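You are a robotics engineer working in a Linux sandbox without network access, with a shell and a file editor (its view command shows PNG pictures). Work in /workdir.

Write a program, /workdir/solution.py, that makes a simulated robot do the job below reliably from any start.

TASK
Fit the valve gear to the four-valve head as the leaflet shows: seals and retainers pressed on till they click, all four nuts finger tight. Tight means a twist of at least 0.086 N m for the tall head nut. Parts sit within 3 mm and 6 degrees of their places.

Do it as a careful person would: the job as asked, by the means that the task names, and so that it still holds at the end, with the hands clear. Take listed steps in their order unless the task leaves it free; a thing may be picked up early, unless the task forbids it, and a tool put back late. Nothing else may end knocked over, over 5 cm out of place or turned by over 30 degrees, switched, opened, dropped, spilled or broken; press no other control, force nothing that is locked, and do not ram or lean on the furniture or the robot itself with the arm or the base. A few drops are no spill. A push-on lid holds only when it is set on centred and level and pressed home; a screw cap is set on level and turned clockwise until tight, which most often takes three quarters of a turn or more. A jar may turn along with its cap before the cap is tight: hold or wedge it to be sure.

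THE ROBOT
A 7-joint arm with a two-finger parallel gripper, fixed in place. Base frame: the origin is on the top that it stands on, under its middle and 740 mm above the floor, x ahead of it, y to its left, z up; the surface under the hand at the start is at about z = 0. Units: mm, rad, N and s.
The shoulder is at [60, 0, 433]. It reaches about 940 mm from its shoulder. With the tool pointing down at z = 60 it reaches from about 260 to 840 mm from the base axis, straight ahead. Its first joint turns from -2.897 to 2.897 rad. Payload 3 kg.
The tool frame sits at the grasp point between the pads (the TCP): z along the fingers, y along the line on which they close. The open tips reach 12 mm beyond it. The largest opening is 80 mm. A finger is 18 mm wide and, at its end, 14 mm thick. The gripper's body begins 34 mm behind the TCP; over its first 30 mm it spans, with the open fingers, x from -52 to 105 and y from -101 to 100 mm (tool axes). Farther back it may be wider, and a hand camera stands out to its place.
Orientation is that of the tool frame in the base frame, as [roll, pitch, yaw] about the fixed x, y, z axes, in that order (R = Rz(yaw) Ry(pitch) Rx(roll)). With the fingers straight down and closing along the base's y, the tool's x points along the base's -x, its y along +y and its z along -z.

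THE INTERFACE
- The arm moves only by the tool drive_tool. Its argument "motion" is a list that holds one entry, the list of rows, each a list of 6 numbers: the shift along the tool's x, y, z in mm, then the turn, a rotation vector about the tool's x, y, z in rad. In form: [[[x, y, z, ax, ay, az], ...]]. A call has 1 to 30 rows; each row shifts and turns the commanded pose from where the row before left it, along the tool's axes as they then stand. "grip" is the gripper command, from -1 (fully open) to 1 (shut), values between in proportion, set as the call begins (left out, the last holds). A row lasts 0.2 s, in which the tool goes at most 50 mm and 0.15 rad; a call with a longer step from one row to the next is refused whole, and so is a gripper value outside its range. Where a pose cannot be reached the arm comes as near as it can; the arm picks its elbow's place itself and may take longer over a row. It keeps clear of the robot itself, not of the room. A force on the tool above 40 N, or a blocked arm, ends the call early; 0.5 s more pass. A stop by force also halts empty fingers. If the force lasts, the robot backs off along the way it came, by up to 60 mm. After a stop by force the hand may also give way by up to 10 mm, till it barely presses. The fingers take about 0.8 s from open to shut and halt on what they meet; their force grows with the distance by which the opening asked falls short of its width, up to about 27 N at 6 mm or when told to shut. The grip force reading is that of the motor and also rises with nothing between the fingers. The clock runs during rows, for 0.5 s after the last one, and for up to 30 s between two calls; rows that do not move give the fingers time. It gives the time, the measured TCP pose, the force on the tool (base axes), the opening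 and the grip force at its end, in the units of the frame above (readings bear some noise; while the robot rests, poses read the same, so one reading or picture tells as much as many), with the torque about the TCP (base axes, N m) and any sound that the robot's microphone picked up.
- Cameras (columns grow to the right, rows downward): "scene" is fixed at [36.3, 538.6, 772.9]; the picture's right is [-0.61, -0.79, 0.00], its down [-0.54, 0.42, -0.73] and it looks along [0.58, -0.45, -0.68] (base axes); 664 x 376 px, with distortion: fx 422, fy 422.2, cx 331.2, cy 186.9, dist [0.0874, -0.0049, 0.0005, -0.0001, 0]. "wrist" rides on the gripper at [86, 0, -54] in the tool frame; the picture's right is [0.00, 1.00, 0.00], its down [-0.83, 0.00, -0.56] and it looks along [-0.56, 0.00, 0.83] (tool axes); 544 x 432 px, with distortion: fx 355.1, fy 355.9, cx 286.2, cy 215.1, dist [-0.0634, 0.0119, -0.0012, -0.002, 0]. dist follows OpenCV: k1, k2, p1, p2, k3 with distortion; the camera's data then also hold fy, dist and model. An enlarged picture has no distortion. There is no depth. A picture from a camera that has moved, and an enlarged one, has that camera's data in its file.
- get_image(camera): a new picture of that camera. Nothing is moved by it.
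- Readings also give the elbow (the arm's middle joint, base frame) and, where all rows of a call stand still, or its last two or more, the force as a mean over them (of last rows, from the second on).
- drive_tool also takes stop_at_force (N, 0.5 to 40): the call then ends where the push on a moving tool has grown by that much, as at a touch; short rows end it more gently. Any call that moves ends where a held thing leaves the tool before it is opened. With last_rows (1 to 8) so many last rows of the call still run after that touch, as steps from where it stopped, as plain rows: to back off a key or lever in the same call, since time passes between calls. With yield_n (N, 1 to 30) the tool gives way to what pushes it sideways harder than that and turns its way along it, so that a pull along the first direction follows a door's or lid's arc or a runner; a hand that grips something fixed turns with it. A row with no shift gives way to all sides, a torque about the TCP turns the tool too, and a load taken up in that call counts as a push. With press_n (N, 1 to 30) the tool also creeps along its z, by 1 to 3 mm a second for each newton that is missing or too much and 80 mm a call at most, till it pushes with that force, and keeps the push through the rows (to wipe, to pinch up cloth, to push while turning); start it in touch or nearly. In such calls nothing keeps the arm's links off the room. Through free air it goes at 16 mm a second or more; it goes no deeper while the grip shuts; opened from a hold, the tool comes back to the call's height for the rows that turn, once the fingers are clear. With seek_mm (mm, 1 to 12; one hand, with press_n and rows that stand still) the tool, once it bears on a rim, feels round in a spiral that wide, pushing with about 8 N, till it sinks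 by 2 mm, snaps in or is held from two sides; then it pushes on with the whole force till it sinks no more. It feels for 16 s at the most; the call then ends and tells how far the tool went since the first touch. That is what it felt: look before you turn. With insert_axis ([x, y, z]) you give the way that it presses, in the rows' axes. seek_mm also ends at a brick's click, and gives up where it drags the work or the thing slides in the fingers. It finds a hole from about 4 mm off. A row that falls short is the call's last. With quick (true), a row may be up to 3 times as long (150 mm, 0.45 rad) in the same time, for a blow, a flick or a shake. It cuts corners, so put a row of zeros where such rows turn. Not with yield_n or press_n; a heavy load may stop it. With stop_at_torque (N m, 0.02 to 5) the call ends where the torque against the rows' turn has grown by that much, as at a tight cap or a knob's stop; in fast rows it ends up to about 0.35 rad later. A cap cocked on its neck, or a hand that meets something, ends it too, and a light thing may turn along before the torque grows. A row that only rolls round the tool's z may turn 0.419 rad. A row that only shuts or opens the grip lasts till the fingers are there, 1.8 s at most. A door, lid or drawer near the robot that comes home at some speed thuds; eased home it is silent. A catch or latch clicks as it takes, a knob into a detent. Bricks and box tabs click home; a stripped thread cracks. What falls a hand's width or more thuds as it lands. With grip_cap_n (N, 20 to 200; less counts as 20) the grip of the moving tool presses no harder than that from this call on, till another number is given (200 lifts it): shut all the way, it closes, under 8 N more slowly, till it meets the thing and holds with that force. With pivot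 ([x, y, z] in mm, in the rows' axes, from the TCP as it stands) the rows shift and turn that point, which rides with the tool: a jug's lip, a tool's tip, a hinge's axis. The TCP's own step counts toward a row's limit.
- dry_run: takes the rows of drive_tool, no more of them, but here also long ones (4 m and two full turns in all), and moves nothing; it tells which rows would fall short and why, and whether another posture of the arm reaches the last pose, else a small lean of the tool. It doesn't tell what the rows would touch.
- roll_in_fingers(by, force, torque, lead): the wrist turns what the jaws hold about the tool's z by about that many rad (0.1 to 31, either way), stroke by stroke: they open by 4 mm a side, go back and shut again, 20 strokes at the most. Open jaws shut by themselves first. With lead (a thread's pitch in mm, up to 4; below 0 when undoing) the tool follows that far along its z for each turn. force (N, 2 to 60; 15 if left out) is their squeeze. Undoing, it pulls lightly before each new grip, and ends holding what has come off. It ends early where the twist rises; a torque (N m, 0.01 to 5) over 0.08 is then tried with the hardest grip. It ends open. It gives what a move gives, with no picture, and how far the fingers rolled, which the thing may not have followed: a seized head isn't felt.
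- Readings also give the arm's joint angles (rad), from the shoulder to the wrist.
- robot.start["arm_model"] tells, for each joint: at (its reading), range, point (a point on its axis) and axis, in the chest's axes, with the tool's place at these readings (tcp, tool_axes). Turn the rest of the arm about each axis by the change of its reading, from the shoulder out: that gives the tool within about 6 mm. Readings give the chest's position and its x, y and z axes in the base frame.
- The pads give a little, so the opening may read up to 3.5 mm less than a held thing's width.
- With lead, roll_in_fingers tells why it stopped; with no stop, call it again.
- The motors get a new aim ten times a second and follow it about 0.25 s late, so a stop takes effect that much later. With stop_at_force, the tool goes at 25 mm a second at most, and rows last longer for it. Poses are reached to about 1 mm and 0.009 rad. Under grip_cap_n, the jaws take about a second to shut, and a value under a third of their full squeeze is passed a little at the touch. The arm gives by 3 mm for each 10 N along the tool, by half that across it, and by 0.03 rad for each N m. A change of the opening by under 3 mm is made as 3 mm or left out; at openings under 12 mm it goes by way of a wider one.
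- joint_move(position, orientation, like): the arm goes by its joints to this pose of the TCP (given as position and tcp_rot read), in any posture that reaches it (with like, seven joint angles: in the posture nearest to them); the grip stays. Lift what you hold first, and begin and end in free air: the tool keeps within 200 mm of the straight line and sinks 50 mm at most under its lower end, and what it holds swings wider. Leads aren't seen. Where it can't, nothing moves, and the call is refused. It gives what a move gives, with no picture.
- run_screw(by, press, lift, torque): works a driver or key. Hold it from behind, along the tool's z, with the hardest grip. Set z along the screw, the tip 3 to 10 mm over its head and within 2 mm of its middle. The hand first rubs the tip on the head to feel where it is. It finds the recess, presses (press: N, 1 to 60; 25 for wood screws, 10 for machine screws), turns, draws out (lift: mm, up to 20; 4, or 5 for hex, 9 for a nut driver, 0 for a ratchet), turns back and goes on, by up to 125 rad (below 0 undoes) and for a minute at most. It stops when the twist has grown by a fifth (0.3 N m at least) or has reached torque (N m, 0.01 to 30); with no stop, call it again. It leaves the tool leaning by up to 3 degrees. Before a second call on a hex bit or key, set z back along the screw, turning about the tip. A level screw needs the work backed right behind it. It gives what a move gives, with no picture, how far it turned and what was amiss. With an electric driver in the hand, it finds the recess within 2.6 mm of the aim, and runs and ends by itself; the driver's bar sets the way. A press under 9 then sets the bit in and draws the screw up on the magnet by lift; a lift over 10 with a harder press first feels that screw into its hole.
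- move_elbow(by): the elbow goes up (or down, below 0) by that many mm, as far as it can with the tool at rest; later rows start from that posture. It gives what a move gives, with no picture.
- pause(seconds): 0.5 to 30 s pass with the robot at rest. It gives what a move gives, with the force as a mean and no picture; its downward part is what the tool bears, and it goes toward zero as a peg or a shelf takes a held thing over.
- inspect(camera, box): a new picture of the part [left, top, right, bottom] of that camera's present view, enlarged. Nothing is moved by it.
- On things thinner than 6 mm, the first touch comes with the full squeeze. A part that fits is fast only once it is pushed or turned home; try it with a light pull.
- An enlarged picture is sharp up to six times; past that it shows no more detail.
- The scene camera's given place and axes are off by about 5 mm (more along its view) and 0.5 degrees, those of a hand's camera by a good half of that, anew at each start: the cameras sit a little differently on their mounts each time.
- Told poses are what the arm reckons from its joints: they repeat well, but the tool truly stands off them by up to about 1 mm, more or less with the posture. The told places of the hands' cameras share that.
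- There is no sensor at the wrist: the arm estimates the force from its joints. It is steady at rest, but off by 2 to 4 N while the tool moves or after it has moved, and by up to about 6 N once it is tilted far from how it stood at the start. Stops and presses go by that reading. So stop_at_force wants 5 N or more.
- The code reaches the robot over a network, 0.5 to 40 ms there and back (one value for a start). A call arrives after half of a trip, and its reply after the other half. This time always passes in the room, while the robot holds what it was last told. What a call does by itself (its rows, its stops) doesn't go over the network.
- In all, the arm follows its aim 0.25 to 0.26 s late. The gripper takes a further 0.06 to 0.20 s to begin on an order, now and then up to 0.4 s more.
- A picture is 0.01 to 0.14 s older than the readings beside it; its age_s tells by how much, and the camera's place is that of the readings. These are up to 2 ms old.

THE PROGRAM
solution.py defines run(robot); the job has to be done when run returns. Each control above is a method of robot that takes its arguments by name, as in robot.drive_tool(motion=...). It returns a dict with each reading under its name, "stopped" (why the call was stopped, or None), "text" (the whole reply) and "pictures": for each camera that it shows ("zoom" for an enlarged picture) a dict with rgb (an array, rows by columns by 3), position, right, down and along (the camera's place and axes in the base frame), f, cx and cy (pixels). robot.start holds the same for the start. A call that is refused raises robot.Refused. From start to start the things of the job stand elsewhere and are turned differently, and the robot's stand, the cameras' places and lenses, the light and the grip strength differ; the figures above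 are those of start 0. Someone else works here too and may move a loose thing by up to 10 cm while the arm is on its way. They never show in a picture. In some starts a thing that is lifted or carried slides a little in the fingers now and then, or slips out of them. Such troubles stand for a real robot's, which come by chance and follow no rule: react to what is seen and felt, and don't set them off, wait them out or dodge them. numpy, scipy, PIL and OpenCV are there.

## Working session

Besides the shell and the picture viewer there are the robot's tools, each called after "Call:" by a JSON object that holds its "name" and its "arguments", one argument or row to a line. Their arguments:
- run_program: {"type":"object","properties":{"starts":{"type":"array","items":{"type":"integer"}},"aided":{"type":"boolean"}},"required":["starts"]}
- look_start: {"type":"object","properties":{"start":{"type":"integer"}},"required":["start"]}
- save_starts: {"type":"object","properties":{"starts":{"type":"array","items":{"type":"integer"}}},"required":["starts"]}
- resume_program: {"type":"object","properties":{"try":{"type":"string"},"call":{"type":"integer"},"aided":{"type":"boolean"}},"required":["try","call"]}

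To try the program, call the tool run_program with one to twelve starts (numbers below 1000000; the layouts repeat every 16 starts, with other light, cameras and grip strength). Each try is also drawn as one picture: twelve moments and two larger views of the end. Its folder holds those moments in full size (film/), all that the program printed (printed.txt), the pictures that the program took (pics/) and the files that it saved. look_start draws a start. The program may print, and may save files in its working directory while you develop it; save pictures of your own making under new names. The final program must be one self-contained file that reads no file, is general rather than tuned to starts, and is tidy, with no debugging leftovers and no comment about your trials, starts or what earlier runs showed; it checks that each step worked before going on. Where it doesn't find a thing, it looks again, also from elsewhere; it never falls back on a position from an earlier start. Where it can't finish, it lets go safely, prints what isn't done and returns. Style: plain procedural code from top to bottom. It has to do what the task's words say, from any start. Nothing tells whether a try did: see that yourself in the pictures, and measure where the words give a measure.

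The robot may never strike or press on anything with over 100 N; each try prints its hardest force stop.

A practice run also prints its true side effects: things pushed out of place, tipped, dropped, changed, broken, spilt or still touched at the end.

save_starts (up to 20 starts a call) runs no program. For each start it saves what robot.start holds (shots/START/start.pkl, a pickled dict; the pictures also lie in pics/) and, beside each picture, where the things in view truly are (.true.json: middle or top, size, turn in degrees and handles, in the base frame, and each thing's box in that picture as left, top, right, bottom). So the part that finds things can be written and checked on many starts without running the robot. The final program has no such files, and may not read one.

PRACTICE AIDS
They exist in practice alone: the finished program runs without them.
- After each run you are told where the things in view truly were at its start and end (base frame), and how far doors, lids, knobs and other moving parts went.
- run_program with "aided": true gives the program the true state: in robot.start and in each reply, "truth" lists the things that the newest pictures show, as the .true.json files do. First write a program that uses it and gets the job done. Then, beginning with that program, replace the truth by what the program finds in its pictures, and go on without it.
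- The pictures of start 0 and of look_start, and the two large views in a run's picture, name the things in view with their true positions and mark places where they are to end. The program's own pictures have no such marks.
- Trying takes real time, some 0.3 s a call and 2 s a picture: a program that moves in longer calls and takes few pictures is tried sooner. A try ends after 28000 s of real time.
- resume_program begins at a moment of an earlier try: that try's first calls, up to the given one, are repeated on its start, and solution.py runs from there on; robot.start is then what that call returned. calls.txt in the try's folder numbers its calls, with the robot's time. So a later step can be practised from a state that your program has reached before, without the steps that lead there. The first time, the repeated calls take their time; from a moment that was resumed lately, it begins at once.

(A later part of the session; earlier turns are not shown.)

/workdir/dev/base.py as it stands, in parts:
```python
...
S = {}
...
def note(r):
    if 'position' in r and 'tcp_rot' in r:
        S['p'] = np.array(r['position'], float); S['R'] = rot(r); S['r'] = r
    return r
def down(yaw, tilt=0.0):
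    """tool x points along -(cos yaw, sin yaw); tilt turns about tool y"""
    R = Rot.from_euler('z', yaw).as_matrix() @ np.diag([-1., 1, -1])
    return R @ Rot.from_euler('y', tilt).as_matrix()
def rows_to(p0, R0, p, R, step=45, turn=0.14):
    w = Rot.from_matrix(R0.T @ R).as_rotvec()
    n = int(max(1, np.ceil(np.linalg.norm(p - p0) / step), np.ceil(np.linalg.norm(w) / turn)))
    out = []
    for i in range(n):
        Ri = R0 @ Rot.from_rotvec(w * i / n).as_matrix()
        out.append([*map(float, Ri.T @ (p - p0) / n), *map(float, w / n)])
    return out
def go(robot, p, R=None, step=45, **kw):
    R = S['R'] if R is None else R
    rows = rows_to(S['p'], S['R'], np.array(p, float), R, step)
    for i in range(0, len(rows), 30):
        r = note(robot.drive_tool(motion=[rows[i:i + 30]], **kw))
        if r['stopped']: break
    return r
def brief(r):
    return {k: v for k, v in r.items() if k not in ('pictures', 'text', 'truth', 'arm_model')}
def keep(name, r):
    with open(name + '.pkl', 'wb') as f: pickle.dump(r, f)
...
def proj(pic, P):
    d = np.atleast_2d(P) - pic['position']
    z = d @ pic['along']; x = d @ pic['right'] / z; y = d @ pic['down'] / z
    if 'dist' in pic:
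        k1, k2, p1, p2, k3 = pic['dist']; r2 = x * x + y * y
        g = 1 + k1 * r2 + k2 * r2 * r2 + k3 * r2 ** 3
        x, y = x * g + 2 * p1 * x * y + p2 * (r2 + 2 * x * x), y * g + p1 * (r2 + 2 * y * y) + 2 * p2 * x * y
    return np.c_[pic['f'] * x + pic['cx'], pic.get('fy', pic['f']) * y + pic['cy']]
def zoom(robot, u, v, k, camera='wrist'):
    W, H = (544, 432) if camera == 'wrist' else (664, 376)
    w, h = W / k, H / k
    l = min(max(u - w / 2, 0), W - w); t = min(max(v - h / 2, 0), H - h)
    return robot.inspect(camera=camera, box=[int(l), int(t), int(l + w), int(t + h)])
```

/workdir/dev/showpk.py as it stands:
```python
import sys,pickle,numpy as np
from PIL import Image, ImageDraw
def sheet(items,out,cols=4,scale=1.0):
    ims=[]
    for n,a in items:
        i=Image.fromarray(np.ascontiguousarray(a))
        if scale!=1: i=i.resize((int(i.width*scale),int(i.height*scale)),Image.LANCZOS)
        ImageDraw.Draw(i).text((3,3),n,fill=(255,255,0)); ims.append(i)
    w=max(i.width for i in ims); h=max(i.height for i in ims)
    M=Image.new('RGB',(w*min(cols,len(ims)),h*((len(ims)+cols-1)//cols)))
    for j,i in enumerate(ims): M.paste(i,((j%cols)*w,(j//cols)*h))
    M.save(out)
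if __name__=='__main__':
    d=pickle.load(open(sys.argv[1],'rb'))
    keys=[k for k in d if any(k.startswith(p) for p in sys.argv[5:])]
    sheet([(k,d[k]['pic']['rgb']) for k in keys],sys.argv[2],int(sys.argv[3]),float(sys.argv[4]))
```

View /tmp/m.png

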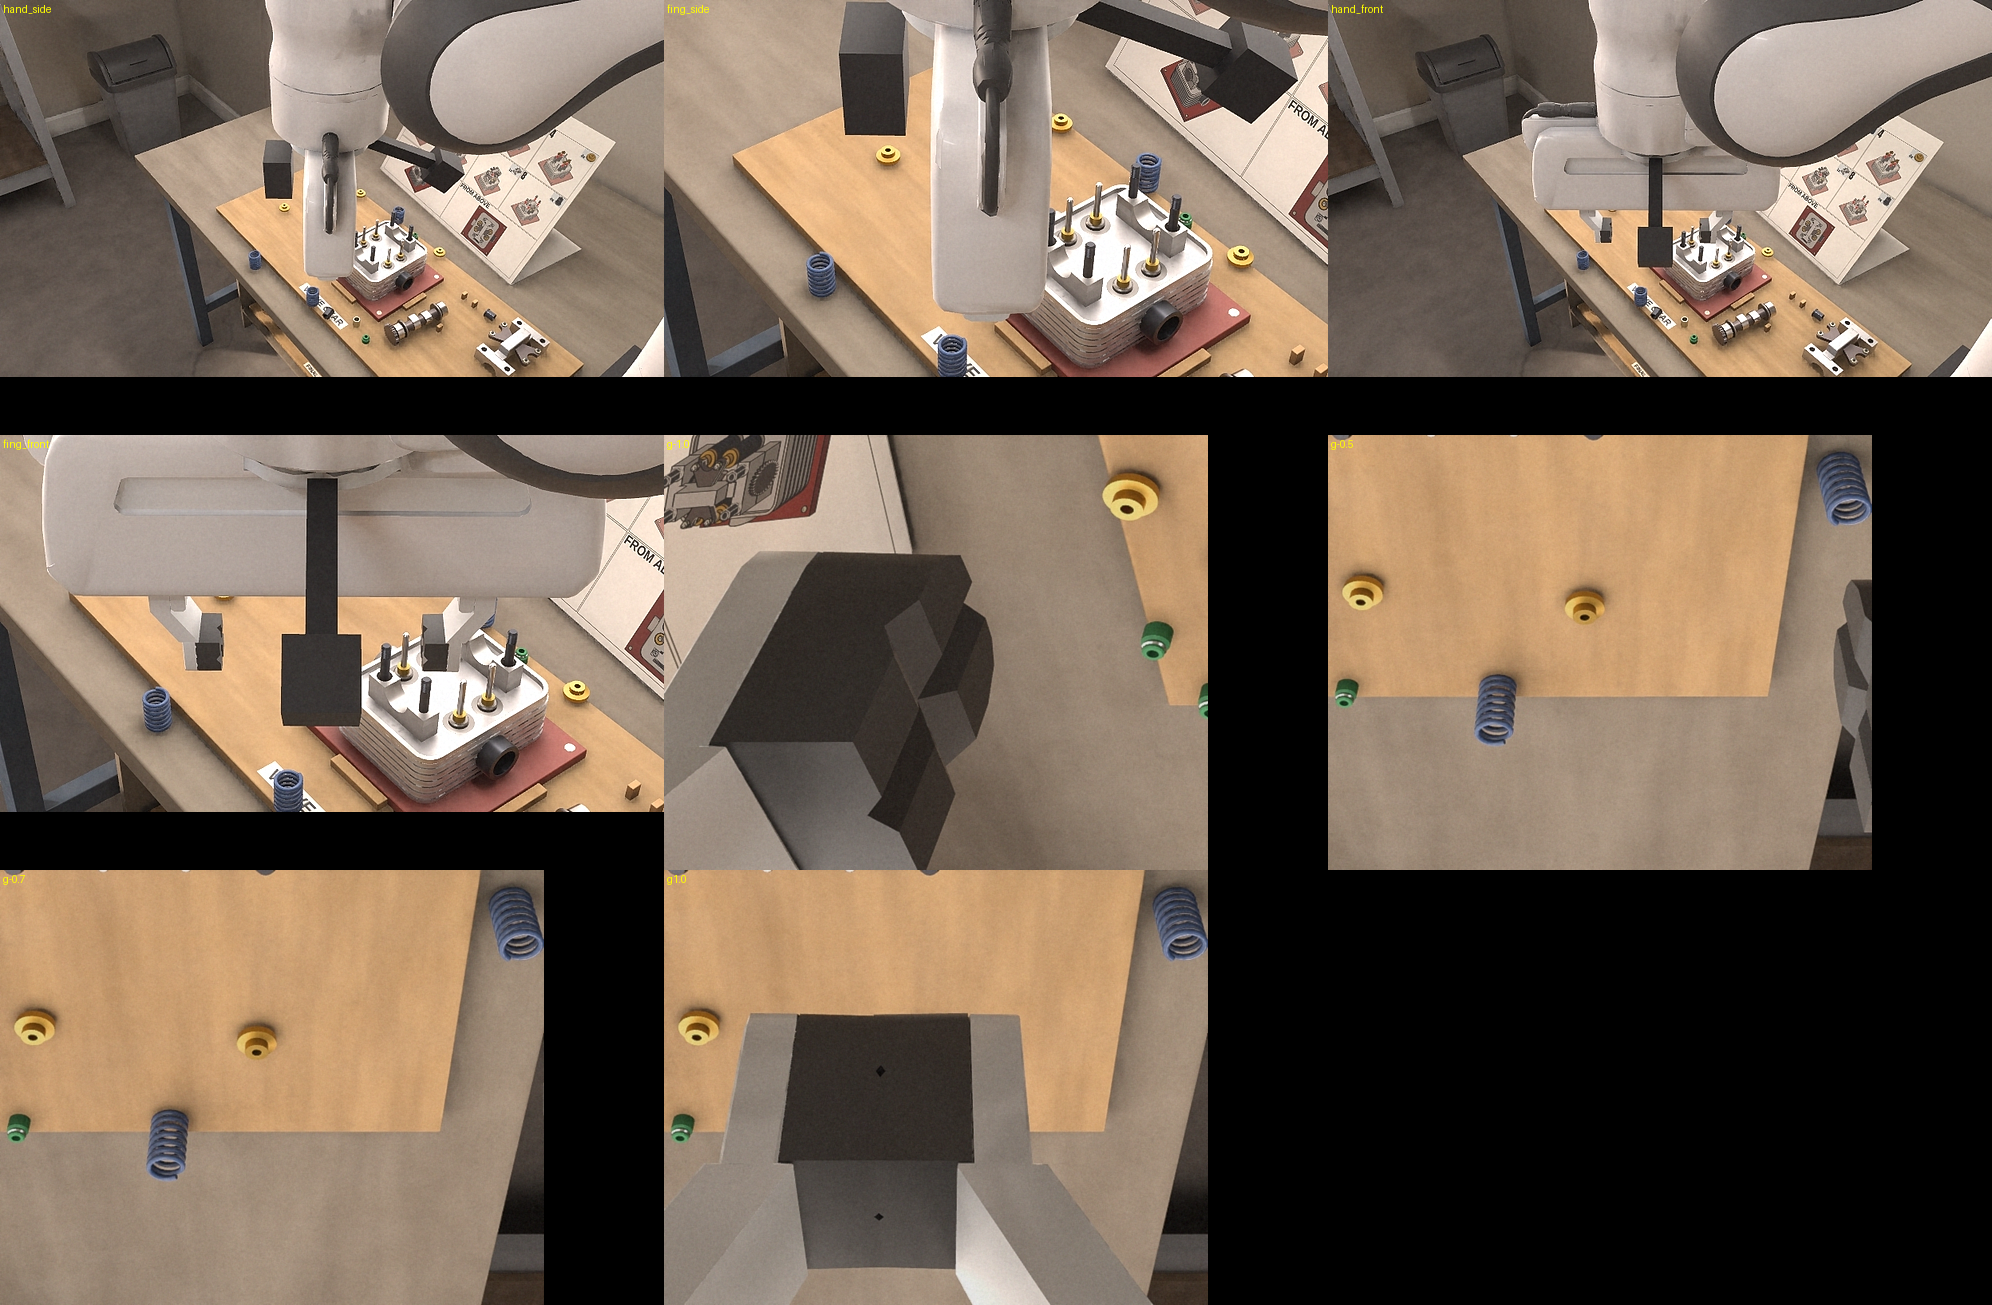

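View /tmp/m2.png

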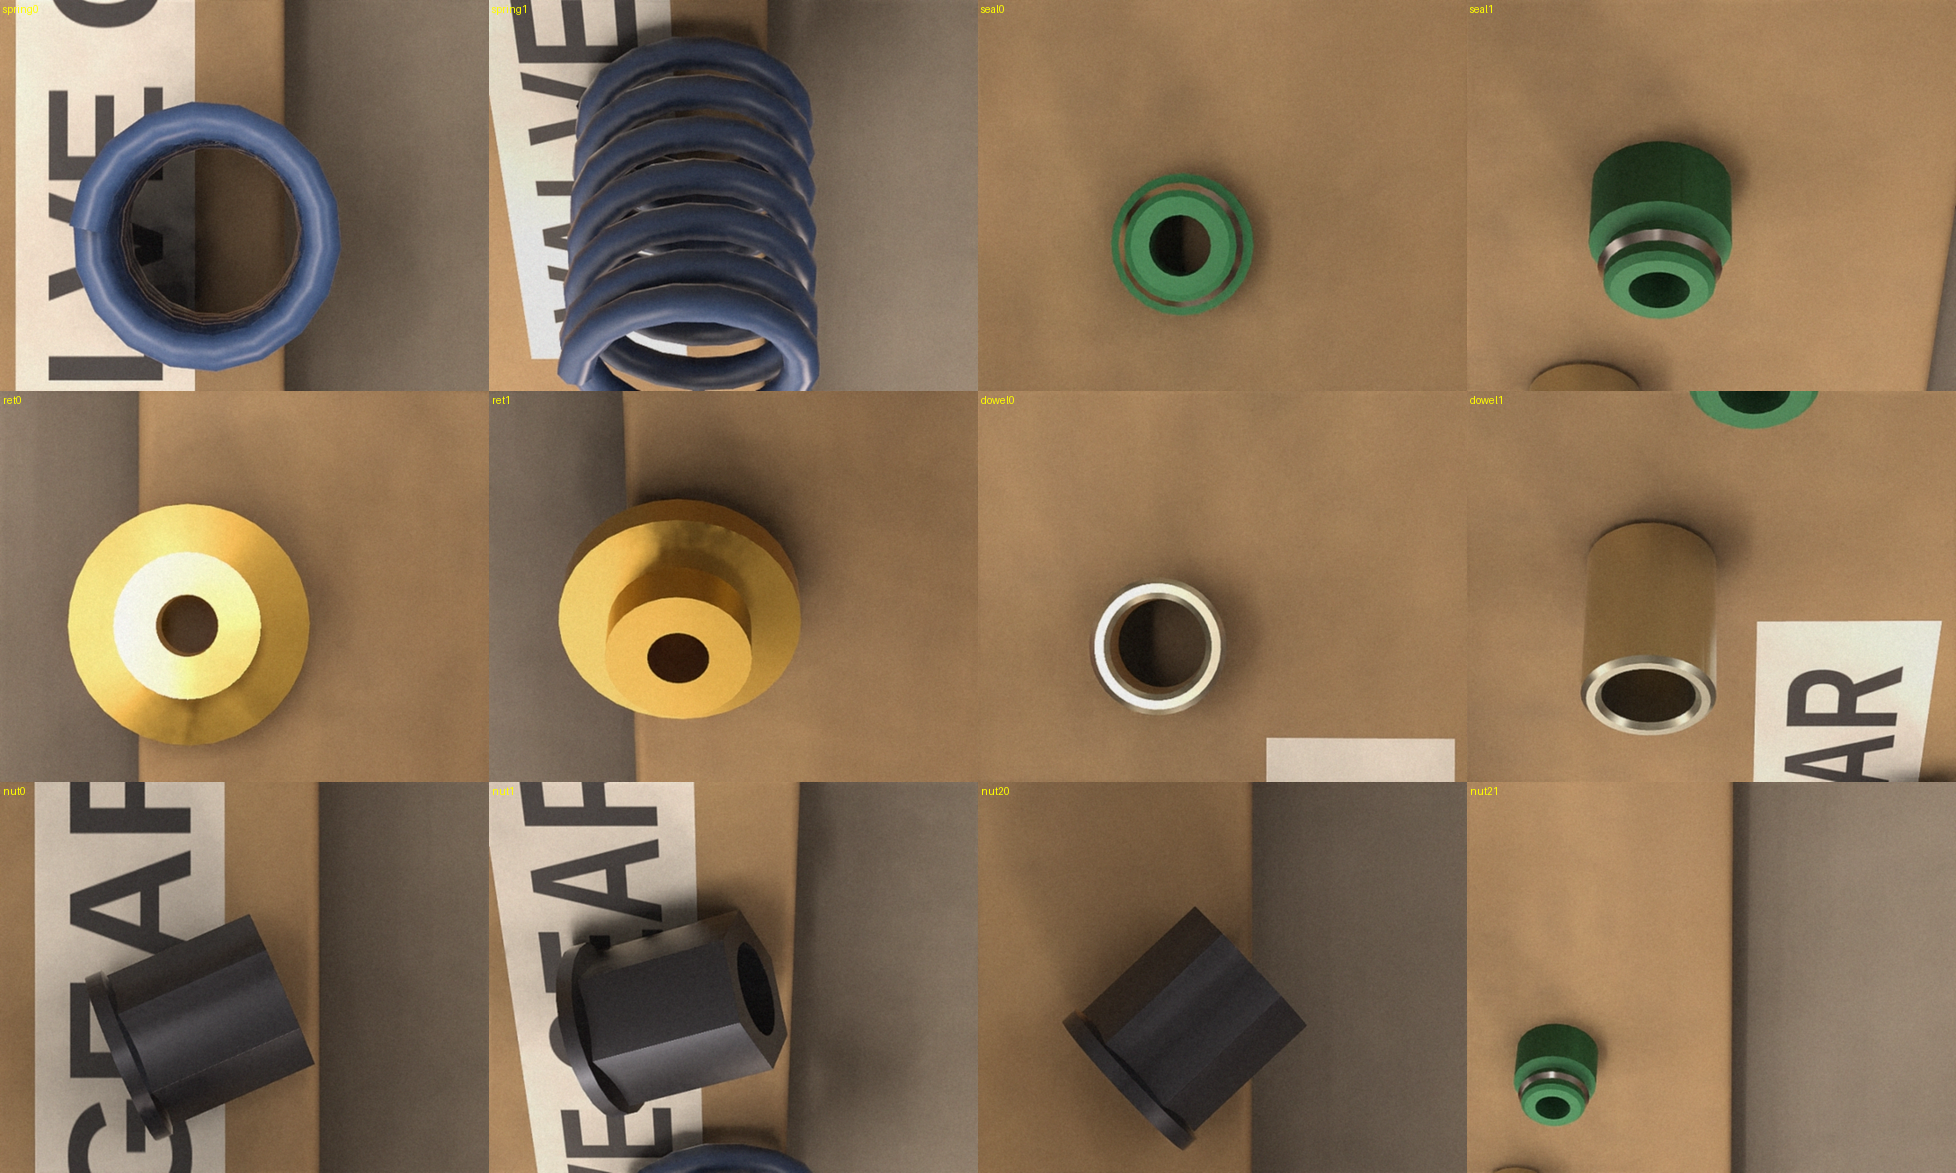

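```bash
cd /workdir; python3 dev/showpk.py runs/005_start0/survey.pkl /tmp/m.png 3 1.1 cam car; python3 - <<'EOF'
import pickle
d=pickle.load(open('runs/005_start0/survey.pkl','rb'))
for k in ['nut21','car1','car2','car3','car4','hand_side']:
    print(k,d[k]['r'])
EOF
cat runs/005_start0/calls.txt | sed -n 100,135p
```

```text
nut21 {'stopped': None, 't': 82.6, 'position': [311.1, 153.7, 182.9], 'tcp_rot': [-3.138, 0.195, 3.14], 'force': [-1.6, 0.1, -1.1], 'wrist_torque': [0.12, -0.08, -0.01], 'finger_gap': 79.6, 'gripper_force': 0.0, 'joint angles': [-1.002, -0.101, 1.941, 3.035, 1.012, -0.079, -0.066], 'elbow': [91.9, 93.0, 744.0], 'out of reach, approached as far as the arm can': 'row 2 (row 2: joint 4 at its end (1 is at the shoulder); short by 40.0 mm and 0.052 rad)', "joints allow a turn about the tool's z of": [2.443, -3.491], 'chest position': [-0.1, 0.0, 433.1], 'chest axes': [[1.0, 0.0, 0.0], [0.0, 1.0, 0.0], [0.0, 0.0, 1.0]]}
car1 {'stopped': None, 't': 122.0, 'position': [285.8, -60.9, 229.5], 'tcp_rot': [3.091, -0.127, -2.4], 'force': [-0.2, -1.2, -0.8], 'wrist_torque': [0.25, -0.04, 0.06], 'finger_gap': 79.6, 'gripper_force': 0.0, 'joint angles': [-1.173, -1.717, 1.597, 3.035, 1.477, 1.733, -1.824], 'elbow': [15.1, 319.9, 385.0], 'out of reach, approached as far as the arm can': 'row 1 (row 1: joint 2, 4 at its end (1 is at the shoulder); short by 11.0 mm and 0.105 rad)', "joints allow a turn about the tool's z of": [3.84, -1.745], 'chest position': [-0.1, 0.0, 433.1], 'chest axes': [[1.0, 0.0, 0.0], [0.0, 1.0, 0.0], [0.0, 0.0, 1.0]]}
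car2 {'stopped': None, 't': 127.0, 'position': [287.6, -50.5, 227.2], 'tcp_rot': [3.116, -0.117, -2.88], 'force': [-0.5, 1.5, 1.6], 'wrist_torque': [-0.3, 0.04, -0.08], 'finger_gap': 79.6, 'gripper_force': 0.1, 'joint angles': [-1.168, -1.71, 1.588, 3.035, 1.496, 1.761, -1.337], 'elbow': [13.0, 319.8, 387.9], 'out of reach, approached as far as the arm can': 'row 1 (row 1: joint 2, 4 at its end (1 is at the shoulder); short by 4.0 mm and 0.07 rad)', "joints allow a turn about the tool's z of": [3.316, -2.269], 'chest position': [-0.1, 0.0, 433.1], 'chest axes': [[1.0, 0.0, 0.0], [0.0, 1.0, 0.0], [0.0, 0.0, 1.0]]}
car3 {'stopped': None, 't': 131.5, 'position': [292.2, -52.9, 231.6], 'tcp_rot': [3.117, -0.092, -3.02], 'force': [0.3, -0.6, 0.3], 'wrist_torque': [0.1, 0.28, 0.0], 'finger_gap': 79.6, 'gripper_force': 0.1, 'joint angles': [-1.197, -1.712, 1.564, 3.033, 1.501, 1.768, -1.222], 'elbow': [23.1, 320.8, 389.0], 'out of reach, approached as far as the arm can': 'row 1 (row 1: joint 2, 4 at its end (1 is at the shoulder); short by 9.0 mm and 0.105 rad)', "joints allow a turn about the tool's z of": [3.142, -2.443], 'chest position': [-0.1, 0.0, 433.1], 'chest axes': [[1.0, 0.0, 0.0], [0.0, 1.0, 0.0], [0.0, 0.0, 1.0]]}
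car4 {'stopped': None, 't': 139.9, 'position': [338.2, -62.5, 125.4], 'tcp_rot': [-3.138, 0.403, -0.346], 'force': [0.0, -1.7, 0.0], 'wrist_torque': [0.19, 0.04, -0.1], 'finger_gap': 79.6, 'gripper_force': 0.2, 'joint angles': [-2.21, -0.499, 2.178, 2.719, 0.831, 0.74, -3.639], 'elbow': [229.0, 113.9, 687.9], "joints allow a turn about the tool's z of": [5.934, -0.349], 'chest position': [-0.1, -0.1, 433.1], 'chest axes': [[1.0, -0.0001, 0.0], [0.0001, 1.0, 0.0], [0.0, 0.0, 1.0]]}
hand_side {'stopped': None, 't': 4.4, 'position': [330.6, 299.8, 431.6], 'tcp_rot': [-3.14, 0.002, -2.228], 'force': [-0.2, -2.1, -0.7], 'wrist_torque': [0.23, -0.08, -0.07], 'finger_gap': 80.0, 'gripper_force': 0.0, 'joint angles': [0.721, -0.443, 0.11, 2.522, 0.052, 1.058, -0.119], 'elbow': [8.1, -34.2, 754.1], "joints allow a turn about the tool's z of": [2.443, -4.363], 'chest position': [-0.1, 0.0, 433.1], 'chest axes': [[1.0, 0.0, 0.0], [0.0, 1.0, 0.0], [0.0, 0.0, 1.0]]}
100 109.9 s inspect
101 110.8 s drive_tool
102 112.5 s drive_tool
103 113.3 s drive_tool
104 115.2 s drive_tool
105 115.9 s drive_tool
106 117.0 s drive_tool
107 117.0 s inspect
108 118.3 s drive_tool
109 120.3 s drive_tool
110 121.3 s drive_tool
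111 122.0 s drive_tool
112 122.0 s inspect
113 122.8 s drive_tool
114 123.5 s drive_tool
115 124.2 s drive_tool
116 125.1 s drive_tool
117 126.3 s drive_tool
118 127.0 s drive_tool
119 127.0 s inspect
120 127.7 s drive_tool
121 128.7 s drive_tool
122 129.4 s drive_tool
123 130.1 s drive_tool
124 130.8 s drive_tool
125 131.5 s drive_tool
126 131.6 s inspect
127 132.3 s drive_tool
128 133.0 s drive_tool
129 133.7 s drive_tool
130 136.2 s drive_tool
131 138.8 s drive_tool
132 139.9 s drive_tool
133 139.9 s inspect
134 141.4 s drive_tool
135 144.1 s drive_tool
```

View /tmp/m.png

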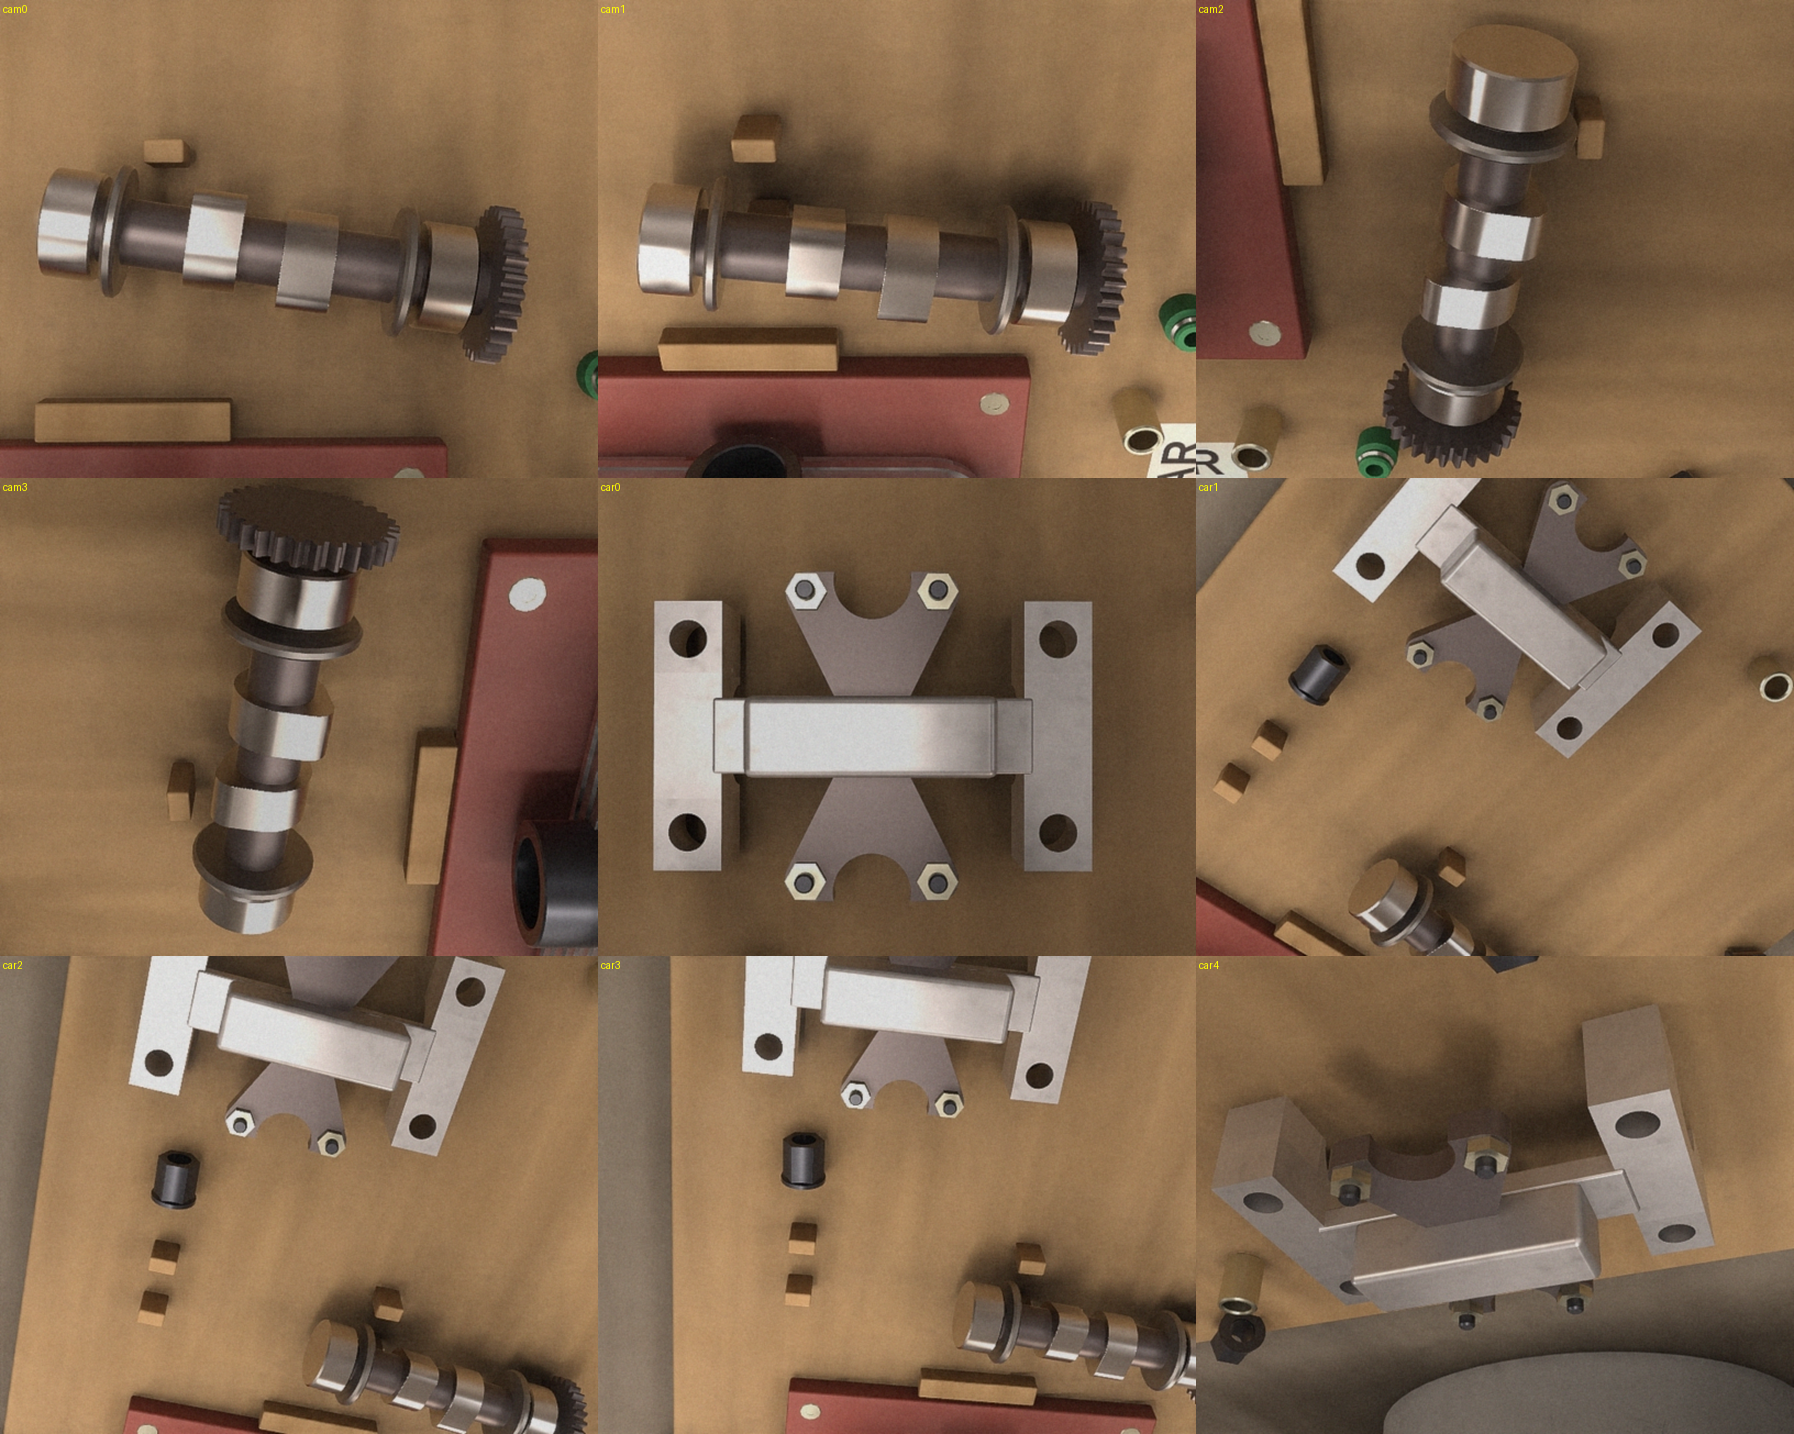

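```bash
cd /workdir && cat > dev/kin.py <<'EOF'
ARM = {}
def set_arm(start):
    m = start['arm_model']; c = np.array(start['chest position'], float)
    ARM.update(at=np.array(m['at']), lim=np.array(m['range']), point=np.array(m['point']) + c,
               axis=np.array(m['axis']) / np.linalg.norm(m['axis'], axis=1)[:, None],
               tcp=np.array(m['tcp']) + c, R=Rot.from_matrix(np.array(m['tool_axes']).T).as_matrix())
def fk(Q):
    Q = np.atleast_2d(Q); n = len(Q)
    R = np.tile(np.eye(3), (n, 1, 1)); t = np.zeros((n, 3)); P = []; A = []
    for j in range(7):
        P.append(R @ ARM['point'][j] + t); A.append(R @ ARM['axis'][j])
        R = R @ Rot.from_rotvec(np.outer(Q[:, j] - ARM['at'][j], ARM['axis'][j])).as_matrix()
        t = P[-1] - R @ ARM['point'][j]
    return R @ ARM['tcp'] + t, R @ ARM['R'], np.stack(P, 1), np.stack(A, 1)
def ik(p, R, Q=None, iters=40):
    p = np.atleast_2d(p); R = np.reshape(R, (-1, 3, 3)); n = len(p)
    lo, hi = ARM['lim'].T + [[0.08], [-0.08]]
    if Q is None:
        a = np.arctan2(p[:, 1], p[:, 0] - 60)
        yaw = np.arctan2(-R[:, 0, 1], R[:, 1, 1])
        Q = np.tile([0, 0.5, 0, 2.1, 0, 0.7, 0.], (n, 1)); Q[:, 0] = a
        Q[:, 6] = (a - yaw + 0.785 + np.pi) % (2 * np.pi) - np.pi - 0.785
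    Q = np.clip(np.array(np.broadcast_to(Q, (n, 7)), float), lo, hi)
    W = np.array([1, 1, 0.15, 1, 1, 1, 1.])
    for i in range(iters):
        t, T, P, A = fk(Q)
        e = np.c_[(p - t) / 300, Rot.from_matrix(R @ T.transpose(0, 2, 1)).as_rotvec()]
        J = np.concatenate([np.cross(A, t[:, None] - P) / 300, A], 2).transpose(0, 2, 1)
        w = W * np.where((Q <= lo) | (Q >= hi), 0.05, 1)
        Jw = J * w[:, None]
        d = (Jw.transpose(0, 2, 1) @ np.linalg.solve(Jw @ J.transpose(0, 2, 1) + 3e-4 * np.eye(6), e[..., None]))[..., 0]
        Q = np.clip(Q + d / np.maximum(1, np.abs(d).max(1) / 0.35)[:, None], lo, hi)
    return Q, np.linalg.norm(e, axis=1) < 3e-3
def jmove(robot, p, R):
    Q, ok = ik(p, R)
    r = note(robot.joint_move(position=[float(v) for v in p], orientation=[float(v) for v in Rot.from_matrix(R).as_euler('xyz')], like=[float(v) for v in Q[0]]))
    return r, Q[0], ok[0]
EOF
cat dev/base.py dev/kin.py > solution.py; cat >> solution.py <<'EOF'
def run(robot):
    note(robot.start); set_arm(robot.start)
    sc=robot.start['pictures']['scene']
    out={}
    def shot(name,r):
        out[name]=dict(pic=list(r['pictures'].values())[0],r=brief(S['r']))
    def jm(p,R):
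        t0=S['r']['t']
        try: r,q,ok=jmove(robot,np.array(p,float),R)
        except robot.Refused as e: print('refused',e); return
        print(np.round(p),ok,np.round(q,2),r['joint angles'],r['position'],round(r['t']-t0,1), np.round(fk(r['joint angles'])[0][0],1))
        return r
    d=sc['along']; P=sc['position']+d*430
    z=np.array([0,0,-1.]); z-=d*(z@d); z/=np.linalg.norm(z)
    for nm,y in [('side',d),('side2',-d),('front',np.cross(z,d))]:
        R=np.c_[np.cross(y,z),y,z]
        r=jm(P+z*70,R)
        if r is None: continue
        shot('hand_'+nm,zoom(robot,331,160,1.15,'scene'))
        u,v=proj(sc,S['p']-z*50)[0]
        shot('mid_'+nm,zoom(robot,u,v,2.2,'scene'))
    print(r['text'])
    jm([450,50,300],down(0))
    for g in (80,60,40,25,10):
        r=note(robot.drive_tool(motion=[[[0]*6]],grip=1-g/40)); print(g,r['finger_gap'],r['gripper_force'],r['t'])
        shot('gl%d'%g,zoom(robot,286-3.8*(g/2+4),372,3.6))
        shot('gr%d'%g,zoom(robot,286+3.8*(g/2+4),372,3.6))
    # how rows add up: small steps
    for i in range(6):
        r=note(robot.drive_tool(motion=[[[0.3,0,0,0,0,0]]])); print(r['position'],r['tcp_rot'])
    for i in range(3):
        r=note(robot.drive_tool(motion=[[[0,0,0,0,0,0]]])); print(r['position'],r['tcp_rot'])
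    for i in range(6):
        r=note(robot.drive_tool(motion=[[[-1,0,0,0,0,0]]])); print(r['position'],r['tcp_rot'])
    T=np.array([500,80,250.])
    for i in range(6):
        r=go(robot,T,down(0.3)); print(r['position'],np.round(Rot.from_matrix(S['R']@down(0.3).T).as_rotvec(),4),r['force'])
    for p in ([260,0,24],[220,0,24],[196,-13,24],[170,114,24],[840,0,24],[877,-96,24]):
        for yaw in (0,1.57,3.1):
            R=down(np.arctan2(p[1],p[0]-60)+yaw)
            print(p,yaw,ik(np.array(p,float),R)[1],robot.dry_run(motion=[rows_to(S['p'],S['R'],np.array(p,float),R,500,1)])['text'])
    keep('survey',out)
EOF
```

```text
(no output)
```

Call:
{"name": "run_program", "arguments": {
  "starts": [0]
}}

```text
start 0: the program ran to its end; ended at 38 s after 64 calls; force stops 0; side effects: none; picture: runs/006_start0/film.png
truly, at the start (base frame, mm): valve spring middle [702.0, 180.0, 17.0], turned -33.0 degrees; valve spring middle [625.0, -116.0, 29.0], turned -119.0 degrees; valve spring middle [875.0, -5.0, 29.0], turned 36.0 degrees; valve spring middle [555.0, 153.0, 29.0], turned -93.0 degrees; camshaft middle [404.0, 48.0, 32.0], turned 172.0 degrees; hollow dowel middle [240.0, 52.0, 20.0], turned -64.0 degrees; hollow dowel middle [471.0, 123.0, 20.0], turned 87.0 degrees; rocker carrier middle [275.0, -40.0, 32.0], turned 180.0 degrees; stem seal middle [436.0, 132.0, 18.0], turned -91.0 degrees; spring retainer middle [783.0, -74.0, 18.0], turned 55.0 degrees; stem seal middle [567.0, -108.0, 18.0], turned 160.0 degrees; spring retainer middle [737.0, -110.0, 18.0], turned 154.0 degrees; stem seal middle [877.0, -96.0, 18.0], turned -39.0 degrees; spring retainer middle [507.0, -115.0, 18.0], turned 158.0 degrees; stem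 seal middle [832.0, -115.0, 18.0], turned -5.0 degrees; spring retainer middle [796.0, 48.0, 18.0], turned -61.0 degrees
truly, at the end (base frame, mm): valve spring middle [702.0, 180.0, 17.0], turned -33.0 degrees; valve spring middle [625.0, -116.0, 29.0], turned -119.0 degrees; valve spring middle [875.0, -5.0, 29.0], turned 36.0 degrees; valve spring middle [555.0, 153.0, 29.0], turned -93.0 degrees; camshaft middle [404.0, 48.0, 32.0], turned 172.0 degrees; hollow dowel middle [240.0, 52.0, 20.0], turned -64.0 degrees; hollow dowel middle [471.0, 123.0, 20.0], turned 87.0 degrees; rocker carrier middle [275.0, -40.0, 32.0], turned 180.0 degrees; stem seal middle [436.0, 132.0, 18.0], turned -91.0 degrees; spring retainer middle [783.0, -74.0, 18.0], turned 55.0 degrees; stem seal middle [567.0, -108.0, 18.0], turned 160.0 degrees; spring retainer middle [737.0, -110.0, 18.0], turned 154.0 degrees; stem seal middle [877.0, -96.0, 18.0], turned -39.0 degrees; spring retainer middle [507.0, -115.0, 18.0], turned 158.0 degrees; stem seal middle [832.0, -115.0, 18.0], turned -5.0 degrees; spring retainer middle [796.0, 48.0, 18.0], turned -61.0 degrees
.9]
[260, 0, 24] 0 [False] every row is in reach
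[260, 0, 24] 1.57 [False] every row is in reach
[260, 0, 24] 3.1 [False] every row is in reach
[220, 0, 24] 0 [False] would fall short: row 1 (row 1: joint 4, 6 at its end (1 is at the shoulder); short by 67.0 mm and 0.052 rad; no clear posture reaches the last pose from here; it does with the tool turned by [0.0, 0.524, 0.0] rad about the base axes)
[220, 0, 24] 1.57 [False] would fall short: row 2 (row 2: the arm would meet the robot's body; short by 55.0 mm and 0.192 rad; no clear posture reaches the last pose from here; it does with the tool turned by [0.0, 0.524, 0.0] rad about the base axes)
[220, 0, 24] 3.1 [False] every row is in reach
[196, -13, 24] 0 [False] would fall short: row 1 (row 1: joint 4, 6 at its end (1 is at the shoulder); short by 99.0 mm and 0.105 rad; no clear posture reaches the last pose from here)
[196, -13, 24] 1.57 [False] would fall short: row 2 (row 2: the arm would meet the robot's body; short by 79.0 mm and 0.227 rad; no clear posture reaches the last pose from here)
[196, -13, 24] 3.1 [False] would fall short: row 3 (row 3: the arm would meet the robot's body; short by 13.0 mm and 0.087 rad; no clear posture reaches the last pose from here; it does with the tool turned by [-0.157, 0.209, 0.0] rad about the base axes)
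[170, 114, 24] 0 [False] would fall short: row 1 (row 1: joint 4, 6 at its end (1 is at the shoulder); short by 90.0 mm and 0.105 rad; no clear posture reaches the last pose from here)
[170, 114, 24] 1.57 [False] would fall short: row 3 (row 3: the arm would meet the robot's body; short by 84.0 mm and 0.436 rad; no clear posture reaches the last pose from here)
[170, 114, 24] 3.1 [False] would fall short: row 3 (row 3: joint 4, 6 at its end (1 is at the shoulder); short by 90.0 mm and 0.611 rad; no clear posture reaches the last pose from here)
[840, 0, 24] 0 [False] every row is in reach
[840, 0, 24] 1.57 [False] every row is in reach
[840, 0, 24] 3.1 [False] every row is in reach
[877, -96, 24] 0 [False] would fall short: row 1 (row 1: the arm is stretched; short by 47.0 mm and 0.035 rad; no clear posture reaches the last pose from here)
[877, -96, 24] 1.57 [False] would fall short: row 2 (row 2: the arm is stretched; short by 47.0 mm and 0.105 rad; no clear posture reaches the last pose from here)
[877, -96, 24] 3.1 [False] would fall short: row 3 (row 3: the arm is stretched; short by 46.0 mm and 0.262 rad; no clear posture reaches the last pose from here)
```

```bash
cd /workdir; cut -c1-260 runs/006_start0/printed.txt | head -50; python3 dev/showpk.py runs/006_start0/survey.pkl /tmp/m.png 2 1.2 hand mid;  python3 dev/showpk.py runs/006_start0/survey.pkl /tmp/m2.png 4 0.9 gl gr
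```

```text
[247. 375. 428.] True [ 1.15 -0.36 -0.3   2.53  0.73  1.12 -3.57] [1.169, -0.361, -0.319, 2.527, 0.728, 1.119, -3.569] [247.1, 375.7, 428.5] 5.2 [247.3 375.9 428.6]
[247. 375. 428.] True [ 0.79 -0.34  0.03  2.51  0.83  1.2  -0.5 ] [0.787, -0.339, 0.037, 2.512, 0.824, 1.206, -0.494] [247.0, 375.4, 428.4] 4.9 [246.7 375.5 428.4]
[247. 375. 428.] True [ 0.79 -0.34  0.04  2.51  0.83  1.2  -2.07] [0.81, -0.339, 0.016, 2.513, 0.82, 1.199, -2.066] [247.3, 375.4, 428.1] 2.9 [246.9 375.8 428.5]
t: 13.0
position: [247.3, 375.4, 428.1]
tcp_rot: [3.141, 0.747, -0.656]
force: [-0.1, -0.1, -0.6]
wrist_torque: [0.43, 0.07, 0.11]
finger_gap: 80.0
gripper_force: 0.2
joint angles: [0.81, -0.339, 0.016, 2.513, 0.82, 1.199, -2.066]
elbow: [39.8, -18.9, 758.0]
chest position: [-0.1, 0.0, 433.1]
chest axes: [[1.0, 0.0, 0.0], [0.0, 1.0, 0.0], [0.0, 0.0, 1.0]]
[450  50 300] True [ 0.13 -0.24  0.    2.72  0.    0.66  0.13] [0.091, -0.243, 0.038, 2.724, 0.021, 0.656, 0.106] [450.0, 49.6, 299.8] 3.7 [450.5  50.1 300.4]
80 80.0 0.2 17.4
60 60.0 0.0 18.4
40 40.0 0.0 19.5
25 25.1 0.1 20.5
10 10.0 0.2 21.4
[450.0, 49.9, 299.7] [3.138, 0.002, 3.138]
[450.0, 49.8, 299.7] [3.138, 0.002, 3.138]
[449.4, 50.3, 299.6] [3.138, 0.002, 3.138]
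[448.8, 49.7, 299.6] [3.138, 0.002, 3.138]
[448.8, 49.8, 299.6] [3.138, 0.002, 3.138]
[448.8, 49.8, 299.6] [3.138, 0.002, 3.138]
[448.8, 49.8, 299.6] [3.138, 0.002, 3.138]
[448.8, 49.8, 299.6] [3.138, 0.002, 3.138]
[448.8, 49.8, 299.6] [3.138, 0.002, 3.138]
[448.8, 49.8, 299.6] [3.138, 0.002, 3.138]
[450.1, 49.8, 299.4] [3.138, 0.002, 3.138]
[451.5, 50.2, 299.5] [3.138, 0.002, 3.138]
[451.5, 50.2, 299.5] [3.138, 0.002, 3.138]
[453.1, 50.1, 299.5] [3.138, 0.002, 3.138]
[454.1, 49.5, 299.6] [3.138, 0.002, 3.138]
[500.1, 80.8, 249.7] [-0.0053  0.0015  0.0056] [-1.8, -0.2, 0.9]
[499.7, 80.1, 251.0] [ 0.0009 -0.005  -0.0034] [-0.4, 1.2, 1.3]
[499.6, 79.7, 249.5] [0.     0.0052 0.0016] [-0.4, -0.4, 0.1]
[499.7, 79.8, 249.6] [0.0006 0.0033 0.0016] [-0.6, -0.4, 0.1]
[501.3, 80.4, 250.4] [ 0.0009 -0.005  -0.0034] [-0.5, 0.8, 0.4]
[499.9, 79.9, 250.3] [ 0.0006 -0.004  -0.0034] [0.3, -0.7, 0.9]
[260, 0, 24] 0 [False] every row is in reach
[260, 0, 24] 1.57 [False] every row is in reach
[260, 0, 24] 3.1 [False] every row is in reach
[220, 0, 24] 0 [False] would fall short: row 1 (row 1: joint 4, 6 at its end (1 is at the shoulder); short by 67.0 mm and 0.052 rad; no clear posture reaches the last pose from here; it does with the tool turned by [0.0, 0.524, 0.0] rad about the base axes)
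[220, 0, 24] 1.57 [False] would fall short: row 2 (row 2: the arm would meet the robot's body; short by 55.0 mm and 0.192 rad; no clear posture reaches the last pose from here; it does with the tool turned by [0.0, 0.524, 0.0] rad about the base axes)
[220, 0, 24] 3.1 [False] every row is in reach
[196, -13, 24] 0 [False] would fall short: row 1 (row 1: joint 4, 6 at its end (1 is at the shoulder); short by 99.0 mm and 0.105 rad; no clear posture reaches the last pose from here)
[196, -13, 24] 1.57 [False] would fall short: row 2 (row 2: the arm would meet the robot's body; short by 79.0 mm and 0.227 rad; no clear posture reaches the last pose from here)
[196, -13, 24] 3.1 [False] would fall short: row 3 (row 3: the arm would meet the robot's body; short by 13.0 mm and 0.087 rad; no clear posture reaches the last pose from here; it does with the tool turned by [-0.157, 0.209, 0.0] rad about the base axes)
```

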